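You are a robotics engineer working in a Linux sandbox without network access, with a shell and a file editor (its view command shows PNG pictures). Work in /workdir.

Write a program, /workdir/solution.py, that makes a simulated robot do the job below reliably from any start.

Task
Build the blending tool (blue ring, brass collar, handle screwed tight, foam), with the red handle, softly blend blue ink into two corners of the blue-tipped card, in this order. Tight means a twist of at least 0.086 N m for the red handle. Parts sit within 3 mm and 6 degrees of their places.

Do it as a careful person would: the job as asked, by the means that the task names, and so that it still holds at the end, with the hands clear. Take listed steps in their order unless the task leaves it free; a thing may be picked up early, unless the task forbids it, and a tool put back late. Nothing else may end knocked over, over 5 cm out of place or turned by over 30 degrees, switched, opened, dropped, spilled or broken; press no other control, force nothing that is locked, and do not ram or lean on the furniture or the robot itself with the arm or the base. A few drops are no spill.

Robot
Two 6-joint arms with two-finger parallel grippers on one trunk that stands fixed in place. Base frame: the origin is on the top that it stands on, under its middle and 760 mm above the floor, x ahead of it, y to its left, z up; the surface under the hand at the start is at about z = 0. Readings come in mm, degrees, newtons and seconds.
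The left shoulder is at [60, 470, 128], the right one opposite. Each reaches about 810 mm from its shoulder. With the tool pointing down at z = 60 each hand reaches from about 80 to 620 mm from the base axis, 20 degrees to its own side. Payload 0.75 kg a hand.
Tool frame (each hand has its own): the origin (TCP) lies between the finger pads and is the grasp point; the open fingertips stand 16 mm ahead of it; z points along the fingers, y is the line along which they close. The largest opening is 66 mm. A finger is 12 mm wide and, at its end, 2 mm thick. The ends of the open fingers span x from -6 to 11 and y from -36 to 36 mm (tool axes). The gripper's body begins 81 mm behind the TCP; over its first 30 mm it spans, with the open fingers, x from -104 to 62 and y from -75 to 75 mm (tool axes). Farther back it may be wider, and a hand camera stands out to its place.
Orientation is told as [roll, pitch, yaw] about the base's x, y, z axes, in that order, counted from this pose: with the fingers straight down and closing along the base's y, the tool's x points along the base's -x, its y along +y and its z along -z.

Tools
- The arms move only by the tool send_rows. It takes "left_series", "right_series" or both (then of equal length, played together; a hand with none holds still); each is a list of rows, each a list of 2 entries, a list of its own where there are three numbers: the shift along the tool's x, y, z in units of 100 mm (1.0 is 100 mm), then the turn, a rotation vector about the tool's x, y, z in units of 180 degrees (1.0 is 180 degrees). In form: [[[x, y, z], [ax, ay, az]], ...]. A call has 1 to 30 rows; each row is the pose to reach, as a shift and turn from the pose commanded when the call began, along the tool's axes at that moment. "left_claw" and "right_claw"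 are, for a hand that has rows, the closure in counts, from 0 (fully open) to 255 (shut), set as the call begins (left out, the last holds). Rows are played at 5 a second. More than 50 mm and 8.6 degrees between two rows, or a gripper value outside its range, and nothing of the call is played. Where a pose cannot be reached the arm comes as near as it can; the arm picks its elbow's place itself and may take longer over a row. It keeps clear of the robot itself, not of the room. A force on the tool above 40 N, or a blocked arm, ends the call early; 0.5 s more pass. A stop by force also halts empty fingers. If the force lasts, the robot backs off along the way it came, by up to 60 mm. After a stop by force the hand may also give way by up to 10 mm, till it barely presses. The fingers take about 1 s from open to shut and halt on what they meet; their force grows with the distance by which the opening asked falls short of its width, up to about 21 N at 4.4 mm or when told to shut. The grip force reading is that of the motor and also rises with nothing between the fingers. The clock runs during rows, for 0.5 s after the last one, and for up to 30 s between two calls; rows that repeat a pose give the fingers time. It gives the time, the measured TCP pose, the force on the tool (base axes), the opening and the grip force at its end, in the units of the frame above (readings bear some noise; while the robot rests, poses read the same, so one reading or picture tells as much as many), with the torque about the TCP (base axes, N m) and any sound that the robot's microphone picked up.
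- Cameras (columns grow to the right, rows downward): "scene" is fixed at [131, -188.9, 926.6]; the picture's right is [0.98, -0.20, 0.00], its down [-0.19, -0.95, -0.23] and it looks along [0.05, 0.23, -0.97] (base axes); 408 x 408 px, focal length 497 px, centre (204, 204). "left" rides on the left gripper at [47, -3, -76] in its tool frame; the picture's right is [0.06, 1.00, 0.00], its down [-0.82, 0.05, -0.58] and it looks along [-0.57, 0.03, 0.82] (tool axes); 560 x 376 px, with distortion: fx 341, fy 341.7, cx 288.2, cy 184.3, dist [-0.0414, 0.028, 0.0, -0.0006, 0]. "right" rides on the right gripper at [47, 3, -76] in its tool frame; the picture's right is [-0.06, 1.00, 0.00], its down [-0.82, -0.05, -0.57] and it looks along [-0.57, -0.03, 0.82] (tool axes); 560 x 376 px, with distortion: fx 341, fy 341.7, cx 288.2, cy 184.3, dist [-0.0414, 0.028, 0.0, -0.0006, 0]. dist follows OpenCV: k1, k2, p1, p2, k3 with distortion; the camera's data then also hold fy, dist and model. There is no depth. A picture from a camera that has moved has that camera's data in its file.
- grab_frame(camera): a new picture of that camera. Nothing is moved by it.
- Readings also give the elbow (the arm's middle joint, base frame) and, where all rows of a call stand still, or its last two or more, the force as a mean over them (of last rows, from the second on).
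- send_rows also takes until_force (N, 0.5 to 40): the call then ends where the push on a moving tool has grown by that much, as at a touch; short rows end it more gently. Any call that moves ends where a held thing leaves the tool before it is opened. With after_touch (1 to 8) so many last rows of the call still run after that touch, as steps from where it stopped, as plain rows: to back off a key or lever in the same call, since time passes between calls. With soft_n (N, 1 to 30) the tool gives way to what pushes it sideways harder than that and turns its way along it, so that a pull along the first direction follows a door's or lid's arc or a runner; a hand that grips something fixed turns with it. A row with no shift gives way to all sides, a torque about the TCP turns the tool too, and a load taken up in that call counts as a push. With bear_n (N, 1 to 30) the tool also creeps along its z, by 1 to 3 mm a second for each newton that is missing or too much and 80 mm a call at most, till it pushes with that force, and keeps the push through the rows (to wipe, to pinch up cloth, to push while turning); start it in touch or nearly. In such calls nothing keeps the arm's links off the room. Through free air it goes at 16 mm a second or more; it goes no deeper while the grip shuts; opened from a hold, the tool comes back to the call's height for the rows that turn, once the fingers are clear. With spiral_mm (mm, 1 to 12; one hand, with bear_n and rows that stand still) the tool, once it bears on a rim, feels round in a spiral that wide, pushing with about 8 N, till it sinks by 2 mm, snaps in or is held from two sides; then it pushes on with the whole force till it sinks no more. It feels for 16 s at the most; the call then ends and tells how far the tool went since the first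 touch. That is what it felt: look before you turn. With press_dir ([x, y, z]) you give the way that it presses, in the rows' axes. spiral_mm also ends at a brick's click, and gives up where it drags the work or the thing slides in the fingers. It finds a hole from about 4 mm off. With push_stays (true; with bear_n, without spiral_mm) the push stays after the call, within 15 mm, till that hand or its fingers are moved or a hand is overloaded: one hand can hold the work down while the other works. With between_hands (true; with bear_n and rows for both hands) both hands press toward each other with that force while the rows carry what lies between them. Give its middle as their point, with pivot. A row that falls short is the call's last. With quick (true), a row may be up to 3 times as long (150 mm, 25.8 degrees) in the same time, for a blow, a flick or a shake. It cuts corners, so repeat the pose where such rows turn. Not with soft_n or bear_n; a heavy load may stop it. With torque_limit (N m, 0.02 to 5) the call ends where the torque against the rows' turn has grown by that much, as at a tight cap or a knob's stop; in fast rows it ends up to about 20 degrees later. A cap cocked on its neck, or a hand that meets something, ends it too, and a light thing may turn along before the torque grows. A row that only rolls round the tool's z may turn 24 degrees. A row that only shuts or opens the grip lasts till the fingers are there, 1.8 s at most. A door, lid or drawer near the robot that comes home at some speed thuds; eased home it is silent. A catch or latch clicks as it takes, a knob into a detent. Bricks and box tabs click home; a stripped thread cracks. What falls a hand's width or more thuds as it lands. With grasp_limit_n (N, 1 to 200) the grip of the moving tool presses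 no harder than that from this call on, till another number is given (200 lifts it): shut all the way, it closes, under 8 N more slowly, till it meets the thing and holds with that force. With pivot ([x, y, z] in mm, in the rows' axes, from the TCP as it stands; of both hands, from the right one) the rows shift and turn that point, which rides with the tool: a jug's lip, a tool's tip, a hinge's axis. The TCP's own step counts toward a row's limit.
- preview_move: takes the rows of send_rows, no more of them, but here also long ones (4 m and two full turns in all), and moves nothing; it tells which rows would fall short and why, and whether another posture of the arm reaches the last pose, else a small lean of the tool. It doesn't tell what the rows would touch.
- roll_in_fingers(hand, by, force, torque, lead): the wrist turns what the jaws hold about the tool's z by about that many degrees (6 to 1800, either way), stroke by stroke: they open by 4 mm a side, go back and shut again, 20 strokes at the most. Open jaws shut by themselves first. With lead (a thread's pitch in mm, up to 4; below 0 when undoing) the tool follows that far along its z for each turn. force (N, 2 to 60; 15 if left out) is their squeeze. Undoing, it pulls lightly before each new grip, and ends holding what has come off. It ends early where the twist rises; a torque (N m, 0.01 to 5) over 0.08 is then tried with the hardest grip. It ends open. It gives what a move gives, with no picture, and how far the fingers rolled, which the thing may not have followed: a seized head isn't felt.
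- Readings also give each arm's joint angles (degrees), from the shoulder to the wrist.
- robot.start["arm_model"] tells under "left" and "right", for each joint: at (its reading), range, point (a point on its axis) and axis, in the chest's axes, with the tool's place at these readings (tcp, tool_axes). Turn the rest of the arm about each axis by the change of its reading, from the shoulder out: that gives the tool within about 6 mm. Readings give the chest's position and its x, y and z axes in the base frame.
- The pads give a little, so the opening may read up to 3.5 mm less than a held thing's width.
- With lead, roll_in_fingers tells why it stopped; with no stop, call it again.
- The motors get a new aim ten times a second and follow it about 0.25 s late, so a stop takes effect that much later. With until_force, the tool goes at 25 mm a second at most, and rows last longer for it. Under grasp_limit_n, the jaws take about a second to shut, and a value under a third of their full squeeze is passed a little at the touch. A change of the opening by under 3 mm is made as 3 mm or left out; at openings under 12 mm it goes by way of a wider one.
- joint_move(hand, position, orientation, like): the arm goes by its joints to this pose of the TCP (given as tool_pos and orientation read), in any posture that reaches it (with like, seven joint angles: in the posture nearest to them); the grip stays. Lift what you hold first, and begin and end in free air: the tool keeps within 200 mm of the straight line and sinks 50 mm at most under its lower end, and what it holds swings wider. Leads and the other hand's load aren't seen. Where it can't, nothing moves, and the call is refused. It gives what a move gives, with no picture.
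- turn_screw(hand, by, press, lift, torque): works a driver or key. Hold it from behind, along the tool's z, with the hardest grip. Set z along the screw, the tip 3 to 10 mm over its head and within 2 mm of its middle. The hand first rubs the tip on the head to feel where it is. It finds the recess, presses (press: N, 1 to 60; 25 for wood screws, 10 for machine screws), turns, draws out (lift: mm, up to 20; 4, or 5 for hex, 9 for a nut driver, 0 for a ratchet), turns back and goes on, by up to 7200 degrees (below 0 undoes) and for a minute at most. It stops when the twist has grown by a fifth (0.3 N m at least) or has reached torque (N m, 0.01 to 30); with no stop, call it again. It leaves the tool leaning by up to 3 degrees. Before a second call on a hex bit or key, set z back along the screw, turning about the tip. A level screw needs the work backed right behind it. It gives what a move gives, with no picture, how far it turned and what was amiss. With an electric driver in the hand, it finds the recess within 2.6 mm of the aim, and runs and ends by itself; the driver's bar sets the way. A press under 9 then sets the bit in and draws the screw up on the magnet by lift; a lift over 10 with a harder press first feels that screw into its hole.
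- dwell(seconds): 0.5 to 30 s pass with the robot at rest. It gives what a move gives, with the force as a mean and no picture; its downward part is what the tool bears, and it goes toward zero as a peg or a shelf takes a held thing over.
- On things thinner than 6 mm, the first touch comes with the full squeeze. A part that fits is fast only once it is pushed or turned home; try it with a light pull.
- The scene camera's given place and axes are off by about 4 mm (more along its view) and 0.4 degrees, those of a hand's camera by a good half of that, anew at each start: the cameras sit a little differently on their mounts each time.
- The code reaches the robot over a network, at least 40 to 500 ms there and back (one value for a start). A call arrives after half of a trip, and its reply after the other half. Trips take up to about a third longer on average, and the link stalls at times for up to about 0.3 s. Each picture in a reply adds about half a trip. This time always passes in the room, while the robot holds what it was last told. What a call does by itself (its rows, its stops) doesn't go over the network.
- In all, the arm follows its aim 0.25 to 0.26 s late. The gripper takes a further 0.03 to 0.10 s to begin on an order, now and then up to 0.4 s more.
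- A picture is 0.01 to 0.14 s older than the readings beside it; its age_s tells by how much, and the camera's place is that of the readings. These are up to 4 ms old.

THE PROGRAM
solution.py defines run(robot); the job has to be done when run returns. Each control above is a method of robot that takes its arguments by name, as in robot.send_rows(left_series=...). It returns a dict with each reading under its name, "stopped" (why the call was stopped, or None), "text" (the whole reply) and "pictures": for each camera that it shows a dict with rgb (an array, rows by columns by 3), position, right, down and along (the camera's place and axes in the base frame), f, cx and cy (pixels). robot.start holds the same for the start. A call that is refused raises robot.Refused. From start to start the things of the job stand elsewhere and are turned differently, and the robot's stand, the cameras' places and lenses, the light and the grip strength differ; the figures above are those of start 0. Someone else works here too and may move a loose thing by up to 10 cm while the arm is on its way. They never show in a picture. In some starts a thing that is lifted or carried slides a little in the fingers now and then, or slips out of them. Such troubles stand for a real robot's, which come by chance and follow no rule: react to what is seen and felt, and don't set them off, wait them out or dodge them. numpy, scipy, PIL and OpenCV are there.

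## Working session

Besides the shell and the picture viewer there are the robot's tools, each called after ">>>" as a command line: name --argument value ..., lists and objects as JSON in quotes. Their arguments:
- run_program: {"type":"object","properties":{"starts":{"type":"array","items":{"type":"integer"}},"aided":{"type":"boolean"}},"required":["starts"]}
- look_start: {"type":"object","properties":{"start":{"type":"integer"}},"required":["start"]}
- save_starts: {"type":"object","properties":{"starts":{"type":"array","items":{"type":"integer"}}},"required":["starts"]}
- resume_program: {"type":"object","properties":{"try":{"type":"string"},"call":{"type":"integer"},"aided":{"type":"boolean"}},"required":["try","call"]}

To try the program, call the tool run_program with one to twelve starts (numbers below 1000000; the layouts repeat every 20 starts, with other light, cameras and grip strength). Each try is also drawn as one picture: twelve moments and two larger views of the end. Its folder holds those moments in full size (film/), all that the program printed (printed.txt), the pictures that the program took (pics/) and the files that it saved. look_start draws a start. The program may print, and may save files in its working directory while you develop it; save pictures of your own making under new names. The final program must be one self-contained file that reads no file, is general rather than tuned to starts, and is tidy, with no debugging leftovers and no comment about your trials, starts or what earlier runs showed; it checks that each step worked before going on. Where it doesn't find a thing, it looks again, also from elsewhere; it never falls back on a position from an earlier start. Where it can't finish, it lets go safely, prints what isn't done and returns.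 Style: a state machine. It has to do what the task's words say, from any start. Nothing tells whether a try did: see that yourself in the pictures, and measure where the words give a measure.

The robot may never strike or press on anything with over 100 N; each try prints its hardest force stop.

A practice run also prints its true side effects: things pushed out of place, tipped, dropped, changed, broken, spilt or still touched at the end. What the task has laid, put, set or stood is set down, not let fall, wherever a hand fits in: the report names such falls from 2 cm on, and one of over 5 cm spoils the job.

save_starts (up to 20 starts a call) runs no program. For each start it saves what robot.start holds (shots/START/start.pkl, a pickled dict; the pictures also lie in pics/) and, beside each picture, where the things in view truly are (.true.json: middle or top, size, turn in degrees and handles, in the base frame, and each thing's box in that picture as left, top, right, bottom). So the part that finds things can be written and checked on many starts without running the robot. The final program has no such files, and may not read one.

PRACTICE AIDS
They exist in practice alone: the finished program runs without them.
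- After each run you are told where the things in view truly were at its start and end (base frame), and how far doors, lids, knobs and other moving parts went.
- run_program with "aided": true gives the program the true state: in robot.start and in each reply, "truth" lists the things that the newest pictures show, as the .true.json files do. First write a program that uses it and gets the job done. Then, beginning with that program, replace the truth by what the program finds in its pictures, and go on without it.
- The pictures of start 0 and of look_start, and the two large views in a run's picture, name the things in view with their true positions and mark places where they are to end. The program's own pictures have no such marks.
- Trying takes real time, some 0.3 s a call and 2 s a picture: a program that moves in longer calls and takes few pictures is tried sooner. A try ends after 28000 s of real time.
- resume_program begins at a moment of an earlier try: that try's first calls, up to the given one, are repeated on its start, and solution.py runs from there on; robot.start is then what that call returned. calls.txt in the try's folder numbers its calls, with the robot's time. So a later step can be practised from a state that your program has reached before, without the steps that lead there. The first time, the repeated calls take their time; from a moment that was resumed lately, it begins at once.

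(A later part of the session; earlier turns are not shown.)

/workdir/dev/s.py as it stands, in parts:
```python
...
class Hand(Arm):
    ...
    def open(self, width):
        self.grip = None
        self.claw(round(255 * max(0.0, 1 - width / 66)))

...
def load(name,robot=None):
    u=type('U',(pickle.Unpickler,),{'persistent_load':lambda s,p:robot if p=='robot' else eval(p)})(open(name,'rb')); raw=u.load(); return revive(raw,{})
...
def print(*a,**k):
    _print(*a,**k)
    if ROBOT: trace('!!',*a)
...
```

```bash
cd /workdir && cat src/45_parts.py src/50_room.py src/70_grasp.py; sed -n 288,302p src/80_job.py; cat dev/mk.sh dev/ck.py
```

```text
# ---------------------------------------------------------------- the parts, and finding them

class Part:
    """A thing to look for.

    `patches` are circles on it (height, radius) that show its colour. Each of `rests` is a way to
    lie: its tilt, and the level of the coloured spot over the table and over the part's foot.
    """

    def __init__(self, name, shape, colour, patches, rests):
        self.name, self.shape, self.colour, self.patches, self.rests = name, shape, colour, patches, rests
        self.levels = sorted({level for _, level, _ in rests})
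        self.border = colour if name == "red handle" else None

    def sights(self, shots):
        return [(shot, self.shape, self.border) for shot in shots]

    def held_sights(self, shot):
        """What shows of the part between the fingers: its edges beyond them, and all of a handle's outline."""
        if self.colour != "red":
            return self.sights([shot])
        handle = (shot.unmasked(), HANDLE.shape.raised(self.shape.height - HANDLE.shape.height), "red")
        return [handle] + self.sights([shot]) * (self is not HANDLE)

    def middle(self, fit):
        return fit.at(self.shape.height / 2)

    def poses(self, spot):
        for tilt, level, height in self.rests:
            if level == spot[2]:
                turns = [0] if not tilt else range(0, 360, 15 if self.shape.height > 30 else 45)
                for yaw in turns:
                    axis = math.cos(math.radians(tilt)) * UP + math.sin(math.radians(tilt)) * heading(yaw)
                    yield Fit(spot - height * axis, axis)

    def tint(self, shots, fit):
        """How well the part's colour shows where the fit puts it; glare may spoil it in some of the shots."""
        points, shares = Shape(self.patches, []).skin(fit), []
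        for shot in shots:
            uv, shown = shot.project(points), shot.shows(points)
            glare = (sample(shot.image, uv)[:, :2].min(1) > 225) * 0.6 * (self.colour == "brass")
            if shown.mean() > 0.33:
                shares.append(np.maximum(sample(shot.likeness(self.colour), uv), glare)[shown].mean())
        return (max(shares) + np.mean(shares)) / 2 if shares else 0.0

    def fit(self, shots, pose, windows=(2, 1.5, 1, 0.7, 0.5, 0.5)):
        """Refine a pose; a part that turns out to stand upright, or to rest on the table or the board, is held to that."""
        sights = self.sights(shots)
        fit = refine(sights, pose, windows, (6, 6, 25 if pose.tilt > 1 else 0.01))
        if pose.tilt > 1 and fit.tilt < 9:
            fit = refine(sights, Fit(self.middle(fit) - UP * self.shape.height / 2), windows[-3:], (3, 3, 0.01))
        axis = unit(at_height(fit.axis, 0.01)) if self is HANDLE and fit.tilt > 86 else fit.axis
        resting = Fit(self.middle(fit) - axis * self.shape.height / 2, axis)
        lowest = self.shape.skin(resting)[:, 2].min()
        drop = min(lowest, lowest - BOARD_TOP, key=abs)
        if abs(drop) > 3.0:
            return fit
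        resting = refine(sights, Fit(resting.foot - drop * UP, axis), windows[-4:], (3, 0.02, 0.01))
        return resting if resting.support > fit.support - (0.2 if fit.tilt < 1 else 0.07) else fit

    def merit(self, shots, fit):
        lowest = self.shape.skin(fit)[:, 2].min()
        tint = min(1.0, self.tint(shots, fit) / (0.4 if self.colour == "brass" else 0.75))
        afloat = self in STACKS and min(abs(lowest), abs(lowest - BOARD_TOP)) > 2.2
        return (fit.support * (0.3 + 0.7 * tint ** 2) * (0.95 if fit.tilt > 1 else 1.0) * (0.7 if afloat else 1.0)
                * (lowest > -3.0))

    def spots(self, shots, near, reach):
        """Places where the part's colour shows in a patch of about its size."""
        found = []
        for level in self.levels:
            share = top_view(shots, self.colour, level)[0]
            sigma = 0.6 * self.shape.radius / CELL
            score = (blur(share, sigma) - blur(share, 2.5 * sigma)) * (np.linalg.norm(GRID - near[:2], axis=-1) < reach)
            peaks = (score == cv2.dilate(score, np.ones((13, 13)))) & (score > 0.06)
            found += [(score[y, x], at_height(GRID[y, x], level)) for y, x in np.argwhere(peaks)]
        return [spot for _, spot in sorted(found, key=lambda entry: -entry[0])[:6]]

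    def find(self, shots, near, reach):
        """Fits of the part within `reach` mm of a place, the likeliest first."""
        fits = []
        for spot in self.spots(shots, near, reach) + [at_height(near, level) for level in self.levels]:
            views = sorted((shot for shot in shots if shot.shows(spot)[0]), key=lambda shot: norm(shot.p - spot))[:3]
            poses = [scan(views, self.shape, pose, 12 if self.border else 7, self.border) for pose in self.poses(spot)]
            for pose in sorted(poses, key=lambda pose: -pose.support - 0.1 * (pose.tilt < 1))[:4] if views else []:
                fit = self.fit(views, pose)
                fits.append(Fit(fit.foot, fit.axis, self.merit(views, fit) * (1.0 if len(views) > 1 else 0.8)))
        return sorted(fits, key=lambda fit: -fit.support)


def top_view(shots, colour, level):
    """The share of the shots in which each cell of a level has that colour, and how many show it."""
    points = np.dstack([GRID, np.full(GRID_SHAPE, level)])
    total, count = np.zeros((2,) + GRID_SHAPE, np.float32)
    for shot in shots:
        uv = shot.project(points)
        shown = shot.inside(uv, 2) * sample(shot.free, uv) * (np.linalg.norm(points - shot.p, axis=-1) < 2.2 * shot.p[2])
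        total, count = total + shown * sample(shot.likeness(colour), uv), count + shown
    return (total / np.maximum(count, 1)).astype(np.float32), count


HEAD_TOP, RING_TOP, COLLAR_TOP, STUD_TOP, FOAM_THICKNESS, BOARD_TOP = 19.0, 27.0, 35.0, 43.0, 5.6, 9.0
HEAD_SHAPE = Shape([(0, 15.4), (18, 15.6), (19, 14.4), (19, 2.5), (42, 2.5), (43, 1.6)], [(0, 15.4), (18, 15.6), (43, 1.6)])
HANDLE_SHAPE = Shape([(0, 8.5), (5, 8.5), (9, 8.8), (11.5, 8.5), (15, 7.2), (19, 6.5), (23, 6.4), (28, 6.8), (34, 7.75),
                      (40, 8.5), (45, 8.95), (50, 8.55), (53.5, 7.1), (55.3, 5), (56, 2)], [(0, 8.5)])

RING = Part("blue ring", washer(12.5, 8, 2.7), "blue", [(4, 7)], [(0, 11, 7), (35, 11, 4), (90, 11, 4)])
COLLAR = Part("brass collar", washer(9.5, 8, 2.6), "brass", [(4, 4.5)], [(0, 9, 7), (35, 9, 4), (90, 9, 4)])
HANDLE = Part("red handle", HANDLE_SHAPE, "red", [(4, 4), (22, 3), (45, 4)], [(90, 12, 36), (0, 45, 45)])
FOAM = Part("foam", washer(15.4, FOAM_THICKNESS), "grey", [(FOAM_THICKNESS, 8)], [(0, 14, 5), (0, 5, 5)])
HEAD = Part("wooden head", HEAD_SHAPE, "wood", [(19, 10)], [(0, 19, 19)])
WITH_RING = Part("head with the ring", HEAD.shape.under(RING.shape, HEAD_TOP), "blue", [(27, 7)], [(0, 27, 27)])
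WITH_COLLAR = Part("head with the collar", WITH_RING.shape.under(COLLAR.shape, RING_TOP), "brass", [(35, 6.5)], [(0, 35, 35)])
WITH_HANDLE = Part("tool", WITH_COLLAR.shape.under(HANDLE.shape, COLLAR_TOP), "red", [(42, 4), (80, 4)], [(0, 80, 80), (99, 12, 70)])
WITH_FOAM = Part("tool with the foam", FOAM.shape.under(WITH_HANDLE.shape, FOAM_THICKNESS), "red", [(48, 4), (85, 4)],
                 [(0, 85, 85), (99, 12, 76)])
STACKS = [HEAD, WITH_RING, WITH_COLLAR, WITH_HANDLE, WITH_FOAM]


# ---------------------------------------------------------------- flat things: board, card and ink pad

class Slab:
    """A flat, oblong thing. Its coloured outline reaches from the level `foot` up to `top`."""

    def __init__(self, name, size, colour, foot, top):
        self.name, self.colour, self.foot, self.top = name, colour, foot, top
        self.half, self.height = np.array(size[:2]) / 2, size[2]

    def track(self, shots, place, reach=14):
        """Move a place onto the border of the slab's colour, which lies within `reach` mm."""
        ticks = np.linspace(-0.9, 0.9, 21)
        flat = np.array([(t, side) for t in ticks for side in (-1, 1)] + [(side, t) for t in ticks for side in (-1, 1)])
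        for window in [size for size in (30, 25, 20, 14, 10, 6, 3, 2, 1.5) if size <= reach]:
            H, g, agree, seen = np.diag([0.01, 0.01, 20.0]), np.zeros(3), 0.0, 0
            for shot in shots:
                points, outs = place.at(flat * self.half), np.trunc(flat) @ place.axes
                points[:, 2] = np.where(((shot.p - points) * outs).sum(1) > 0, self.foot, self.top)
                shown = shot.shows(points)
                if not shown.any():
                    continue
                points, outs, uv = points[shown], outs[shown], shot.project(points[shown])
                offset, strength = edge_offsets(shot, uv, (shot.project(points + 0.5 * outs) - uv), 2 * window, self.colour)
                offset = offset / 2
                J = np.c_[outs[:, :2], np.cross(points - place.centre, outs)[:, 2]]
                weight = strength / (1 + (offset / (0.5 * window)) ** 2)
                H, g = H + J.T @ (J * weight[:, None]), g + J.T @ (weight * offset)
                agree, seen = agree + (strength * (np.abs(offset) < 2.0)).sum(), seen + len(uv)
            step = np.linalg.solve(H, g)
            place = Place(self, place.centre + [step[0], step[1], 0], place.yaw + math.degrees(step[2]),
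                          agree / max(seen, 0.4 * len(flat)))
        return place

    def find(self, shots):
        """Places of slabs like this one in the shots, the clearest first."""
        mask = (top_view(shots, self.colour, self.top)[0] > 0.5).astype(np.uint8)
        places = []
        for contour in cv2.findContours(cv2.morphologyEx(mask, cv2.MORPH_OPEN, np.ones((5, 5))),
                                        cv2.RETR_EXTERNAL, cv2.CHAIN_APPROX_SIMPLE)[0]:
            centre, sides, yaw = cv2.minAreaRect(contour)
            if 0.5 < cv2.contourArea(contour) * CELL ** 2 / (4 * self.half.prod()) < 1.6:
                place = Place(self, at_height(GRID_ORIGIN + CELL * np.array(centre), self.top), yaw + 90 * (sides[1] > sides[0]))
                place = self.track(shots, place)
                inner = place.at(np.random.default_rng(0).uniform(-0.8, 0.8, (60, 2)) * self.half)
                filled = on_grid(mask.astype(np.float32), inner).mean()
                places.append(Place(self, place.centre, place.yaw, place.support * min(1.0, filled / 0.75)))
        return sorted((place for place in places if place.support > 0.45), key=lambda place: -place.support)


class Place:
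    """Where a slab lies, and the share of its edges that the pictures confirm."""

    def __init__(self, slab, centre, yaw, support=0.0):
        self.slab, self.centre, self.yaw, self.support = slab, centre, yaw, support
        self.axes = np.array([heading(yaw), heading(yaw + 90)])

    def at(self, local):
        return self.centre + np.asarray(local, float) @ self.axes

    def beyond(self, points):
        """How far points lie outside the slab's edges, seen from above."""
        past = np.abs((points - self.centre) @ self.axes.T) - self.slab.half
        return gap_of(past[..., 0], past[..., 1])


def on_grid(image, points):
    return sample(image, (points[:, :2] - GRID_ORIGIN) / CELL)


FELT, FRAME = Slab("parts board", (99, 99, BOARD_TOP), "felt", BOARD_TOP, BOARD_TOP), 5.5
CARD = Slab("blue-tipped card", (139.7, 108, 0.5), "white", 0.0, 0.5)
PAD = Slab("open ink pad", (94, 66, 15), "black", 0.0, 5.0)
CORNERS = np.array([(1, 1), (-1, 1), (-1, -1), (1, -1)])


def corner_tints(shots, card):
    """How blue each corner of the card is (log of blue over red, counted from the card's white); NaN if unseen."""
    def paper(shot, local):
        """The blueness of the points that show paper, their share, and the share of those that are overexposed."""
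        points = card.at(local)
        colour, red = sample(shot.colour, shot.project(points)), sample(shot.image, shot.project(points))[:, 0]
        good = shot.shows(points) & (colour[:, 0] > 0.25) & (colour[:, 1] < -0.12)
        return -(colour[good, 1] + colour[good, 2]), good.mean(), (red[good] > 250).sum() / max(good.sum(), 1)

    inset = np.array([(a, b) for a in range(3, 17) for b in range(3, 17) if a + b <= 21])
    middle = np.array([(a, b) for a in range(-66, 67, 4) for b in range(-50, 51, 4)])
    tints = np.full((len(shots), 4), np.nan)
    for row, shot in zip(tints, shots):
        white, share, overexposed = paper(shot, middle)
        for k, corner in enumerate(CORNERS if share > 0.25 else []):
            blue, share, _ = paper(shot, corner * (CARD.half - inset))
            if share > 0.7:
                row[k] = (blue.mean() - np.percentile(white, 35)) * (1 + 0.25 * overexposed)
    return np.array([max((tint for tint in column if tint == tint), default=np.nan) for column in tints.T])


# ---------------------------------------------------------------- the room

class Room:
    """What is known of the table: the job's things at their places, and where other things stand."""
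    LOW, HIGH = 35.0, 55.0

    def __init__(self):
        self.floor = np.zeros(GRID_SHAPE, bool)
        self.fits, self.places, self.foreign, self.pictures = {}, {}, None, 0

    def chart(self, shots):
        share, count = top_view(shots, "table", 0.0)
        self.floor = np.where(count > 0.5, share > 0.62, self.floor)
        self.foreign = None

    def note(self, part, fit):
        """Enter a part's place; the cells that it hides count as bare."""
        self.fits[part] = fit
        outline = (part.shape.skin(fit, 11)[:, :2] - GRID_ORIGIN) / CELL
        self.floor |= cv2.fillConvexPoly(np.zeros(GRID_SHAPE, np.uint8), cv2.convexHull(outline.astype(np.int32)), 1) > 0
        self.foreign = None

    def note_slab(self, place):
        self.places[place.slab] = place
        self.floor |= place.beyond(np.dstack([GRID, np.zeros(GRID_SHAPE)])) < (FRAME + 9 if place.slab is FELT else 3)
        self.foreign = None

    def foreign_maps(self):
        """Distances from other things; slim ones are taken to be low, broad ones high."""
        if self.foreign is None:
            self.foreign, taken = [], 1 - self.floor.astype(np.uint8)
            for steps, height in ((((cv2.MORPH_OPEN, 3), (cv2.MORPH_CLOSE, 11)), self.LOW), (((cv2.MORPH_OPEN, 31),), self.HIGH)):
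                for step, size in steps:
                    taken = cv2.morphologyEx(taken, step, cv2.getStructuringElement(cv2.MORPH_ELLIPSE, (size, size)))
                away, within = (np.minimum(cv2.distanceTransform(mask, cv2.DIST_L2, 3), 500) for mask in (1 - taken, taken))
                self.foreign.append((CELL * (away - within), height))
        return self.foreign

    def known_gaps(self, points, without=None):
        """The distances of a cloud of points from each known thing."""
        x, y, z = points.T
        radius, from_arms = np.hypot(x, y), np.hypot(x - 50, np.abs(y) - 470)
        gaps = [radius.min() - 35, gap_of(radius - 52, z - 35).min(), gap_of(from_arms - 110, z - 100).min()]
        for slab, place in self.places.items():
            if slab is not CARD:
                gaps.append(gap_of(place.beyond(points) - FRAME * (slab is FELT), z - slab.height + 1).min())
        for part, fit in self.fits.items():
            if part is not without:
                gaps.append(part.shape.distance(fit, points))
        return np.array(gaps)

    def foreign_gaps(self, points):
        return np.array([gap_of(on_grid(away, points), points[:, 2] - height).min() for away, height in self.foreign_maps()])

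    def gap(self, points, without=None):
        return min(self.known_gaps(points, without).min(), self.foreign_gaps(points).min())

    def ease(self, points, without=None, enough=12.0):
        """How roomy it is for a cloud of points: 0 at best, below -100 where it meets a known thing."""
        known = self.known_gaps(points, without)
        return ((np.minimum(known, enough) - enough).sum() + 200 * min(known.min(), 0) - 100 * (known.min() < 0)
                + (np.clip(self.foreign_gaps(points), -enough, enough) - enough).sum())

    def level(self, points):
        """The height of the ground under points."""
        return BOARD_TOP * (self.places[FELT].beyond(points) < FRAME)


# ---------------------------------------------------------------- ways to grasp the parts

def disc_grasps(part, fit):
    """Grasps across a level diameter, with the fingers as nearly along the axis as there is room for."""
    axis = fit.axis if fit.axis[2] >= 0 else -fit.axis
    middle, on_rim = fit.at(min(part.shape.height, HEAD_TOP) / 2), fit.tilt > 60
    if fit.tilt < 1:
        ways = [(0.0, tool_pose(yaw)) for yaw in range(0, 360, 15)]
    else:
        leans = [0.0] if on_rim else np.linspace(min(fit.tilt, 42), 0, 4)
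        ways = [((leans[0] - lean) / 2, tool_pose(bearing(axis) + 90 * (1 + side), side * lean))
                for lean in leans for side in (-1, 1)]
    points = [(0, 3, 13.5), (8, 3, 14.5)]
    if on_rim:
        points = [(abs(x - 2.5) + 2 * (z - 11), x, z) for x in (-1, 1, 2.5, 4, 6) for z in (11, 13)]
    for cost, R in ways:
        for more, x, z in points:
            for play in (14, 8):
                yield cost + more + 14 - play, middle - R @ [x, 0, z], R, 2 * part.shape.radius + play


def lying_grasps(part, fit):
    """Slanting grasps on the lying handle or tool, from which the wrist can stand it up, and plumb ones to move it."""
    point = fit.at(43.0 if part is HANDLE else part.shape.height - HANDLE.shape.height + 8)
    rise = math.degrees(math.asin(fit.axis[2]))
    for side, most, leans in ((-1, 68, (20, 25, 30, 35, 40)), (1, 48, (30, 36, 42, 47))):
        for lean in leans:
            left = 90 - lean - rise
            for askew in (0, -9, 9) if left <= most else ():
                R = tool_pose(bearing(fit.axis) + 90 * (1 + side) + askew, side * lean)
                for depth in (9.5, 11.0):
                    cost = abs(askew) + max(0, left + 8 - most) + 4 * (depth - 9.5) + 3 * (side > 0)
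                    yield cost, point - R @ [3, 0, depth], R, 34
    for yaw in (0, 180):
        R = tool_pose(bearing(fit.axis) + yaw)
        for height in (0, 2.5, 5):
            for width in (34, 28):
                yield 74 - width + height, point - R @ [3, 0, 8 + height], R, width


def ferrule_point(part, fit, R):
    """Where the tool goes for its fingertips to hold the upright handle just above its foot."""
    return fit.at(part.shape.height - HANDLE.shape.height + 19.0) - R[:, 0]


def upright_grasps(part, fit):
    for yaw in range(0, 360, 30):
        R = tool_pose(yaw)
        yield 0.0, ferrule_point(part, fit, R), R, 34
            return stack.at(height) - R @ hand.grip.foot

        for nudge in self.STUD_NUDGES:
            if R is None:
                R = self.stud_axes(stack, roll)
                hand.travel(goal(STUD_TOP + 26), R)
            shot = hand.shoot()
            seen = refine(self.stack.sights([shot]), stack, (3, 2, 1.5, 1, 0.7, 0.5), (3, 0.05, 0.01))
            trace("stud", seen.foot - stack.foot, seen.support, fits=(shot, self.stack, seen))
            if seen.support < 0.55 or norm(seen.foot - stack.foot) > 4:
                stack, R = self.locate([self.stack], hand)[1], None
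                continue
            self.room.fits[self.stack] = seen
            R, foot = hand.grip.upright(R), hand.grip.foot
            stack = Fit(seen.foot + R[:, :2] @ nudge)
cd /workdir; cat src/*.py dev/ck.py dev/viz.py > dev/s.py
cat src/*.py dev/ck.py > solution.py
if [ -n "$1" ]; then echo "RESUME='$1'" >> solution.py; fi
if [ -n "$2" ]; then cat $2 >> solution.py; fi
python -m py_compile solution.py


import pickle, time, os
np.set_printoptions(precision=2,suppress=True,linewidth=250,legacy='1.25')
RESUME=None
LIMIT_T,LIMIT_F=2300,5
class Abort(BaseException): pass
ROBOT=None
class Rec:
    """dev wrapper: logs every call"""
    def __init__(s,robot):
        s._r=robot; s.start=robot.start; s.Refused=robot.Refused; s.log=[]; s.n=0; s.T={}; s.t=0; s.eat(robot.start)
    def eat(s,o):
        s.t=o.get('time_s',s.t)
        for t in o.get('truth',[]): s.T[t['name']]=t
        for l in o.get('text','').split('\n'):
            if ('sound' in l or 'heard' in l) and 'none' not in l.lower(): trace('SOUND',s.n,l[:150])
    def __getattr__(s,name):
        f=getattr(s._r,name)
        def g(**kw):
            s.n+=1; o=f(**kw); s.eat(o); return o
        return g
CONST={k:v for k,v in list(globals().items()) if isinstance(v,(Part,Slab))}
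class Pk(pickle.Pickler):
    def persistent_id(s,o):
        if isinstance(o,Rec): return 'robot'
        if isinstance(o,(Part,Slab)): return [k for k,v in CONST.items() if v is o][0]
        if isinstance(o,State): return 'State.'+o.name
    def reducer_override(s,o):
        if isinstance(o,type) or type(o).__name__ not in globals() or not isinstance(globals()[type(o).__name__],type) or isinstance(o,Rotation): return NotImplemented
        return (dict,(),None,None,iter([('__cls__',type(o).__name__),('d',{k:v for k,v in o.__dict__.items() if k not in('grain','maps','image','free','colour','foreign')})]))
def revive(o,memo):
    if isinstance(o,dict) and '__cls__' in o:
        if id(o) not in memo:
            c=globals()[o['__cls__']]; x=memo[id(o)]=c.__new__(c)
            x.__dict__.update({k:revive(v,memo) for k,v in o['d'].items()})
            if c is View: x.grain=None
            if c is Room: x.foreign=None; x.__dict__.setdefault('pictures',0)
            if c is Shot: x.prepare()
        return memo[id(o)]
    if isinstance(o,collections.Counter): return o
    if isinstance(o,dict): return {k:revive(v,memo) for k,v in o.items()}
    if isinstance(o,(list,tuple)): return type(o)(revive(v,memo) for v in o)
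    return o
def dump(name,o): Pk(open(name,'wb')).dump(o)
def load(name,robot=None):
    u=type('U',(pickle.Unpickler,),{'persistent_load':lambda s,p:robot if p=='robot' else eval(p)})(open(name,'rb')); raw=u.load(); return revive(raw,{})
def show(a): return '%.2f'%a if isinstance(a,(float,np.floating)) else str(a).replace('array','')
LOG=[]
def trace(*a,fits=None):
    line=' '.join(map(show,a))
    if fits and ROBOT: line+=f' #{len(ROBOT.log)}'; ROBOT.log.append((line,fits))
    LOG.append(line)
    if ROBOT: open('trace.txt','a').write(line+'\n')
    elif os.environ.get('TRACE'): print(line)
def mark(job):
    r=job.robot
    T=' '.join(f"{k[-4:]}{np.array(r.T[k]['centre'],int).tolist()}t{r.T[k]['tilt']}y{r.T[k]['yaw']:.0f}".replace(' ','') for k in('wooden head','blue ring','brass collar','red handle','fresh foam disc') if k in r.T)
    trace(f'== {job.state.name} call {r.n} t{r.t:.0f} p{job.room.pictures}',T)
    if r.t>LIMIT_T or sum(job.failures.values())>=LIMIT_F: raise Abort()
    if job.state not in(State.CALIBRATE,State.SURVEY): dump(f'ck{r.n}.pkl',(r.n,r.T,job))
_print=print
def print(*a,**k):
    _print(*a,**k)
    if ROBOT: trace('!!',*a)
import sys
MOVES=[]
_send=Arm.send
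def send_logged(a,aims,rest=3,**o):
    q0=a.q.copy()
    try: _send(a,aims,rest,**o)
    finally:
        f=sys._getframe(1); names=[]
        while f and len(names)<6: names.append(f.f_code.co_name); f=f.f_back
        r=a.reply; MOVES.append(dict(n=ROBOT and ROBOT.n,hand=a.hand,by=[n for n in names if n!='send'],q0=q0,aims=np.array(aims[-3:]),rest=rest,q=a.q.copy(),lag=a.lag.copy(),pose=a.pose(),J=a.chain.jacobian(a.q),F=r.get(a.hand+'_ft_force'),w=a.width,load=getattr(a,'grip',None) and a.grip.part.name))
Arm.send=send_logged
def run(robot):
    global ROBOT
    ROBOT=robot=Rec(robot)
    try:
        if RESUME:
            robot.n,T,job=load('/workdir/runs/'+RESUME+'.pkl',robot); robot.T={**T,**robot.T}
        else: job=Job(robot)
        job.run(); trace('== end call',robot.n)
    except Abort: trace('ABORT')
    finally: dump('log.pkl',robot.log); pickle.dump(MOVES,open('moves.pkl','wb'))
```

```bash
cd /workdir; python - <<'E'
import json
for t in json.load(open('shots/0/pics/000_scene.true.json')) if False else []: print(t)
E
ls shots/0 shots/0/pics start0 start0/pics
```

```text
shots/0:
pics
start.pkl

shots/0/pics:
000_left.json
000_left.png
000_left.true.json
000_right.json
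000_right.png
000_right.true.json
000_scene.json
000_scene.png
000_scene.true.json

start0:
pics

start0/pics:
000_left.json
000_left.png
000_right.json
000_right.png
000_scene.json
000_scene.png
```

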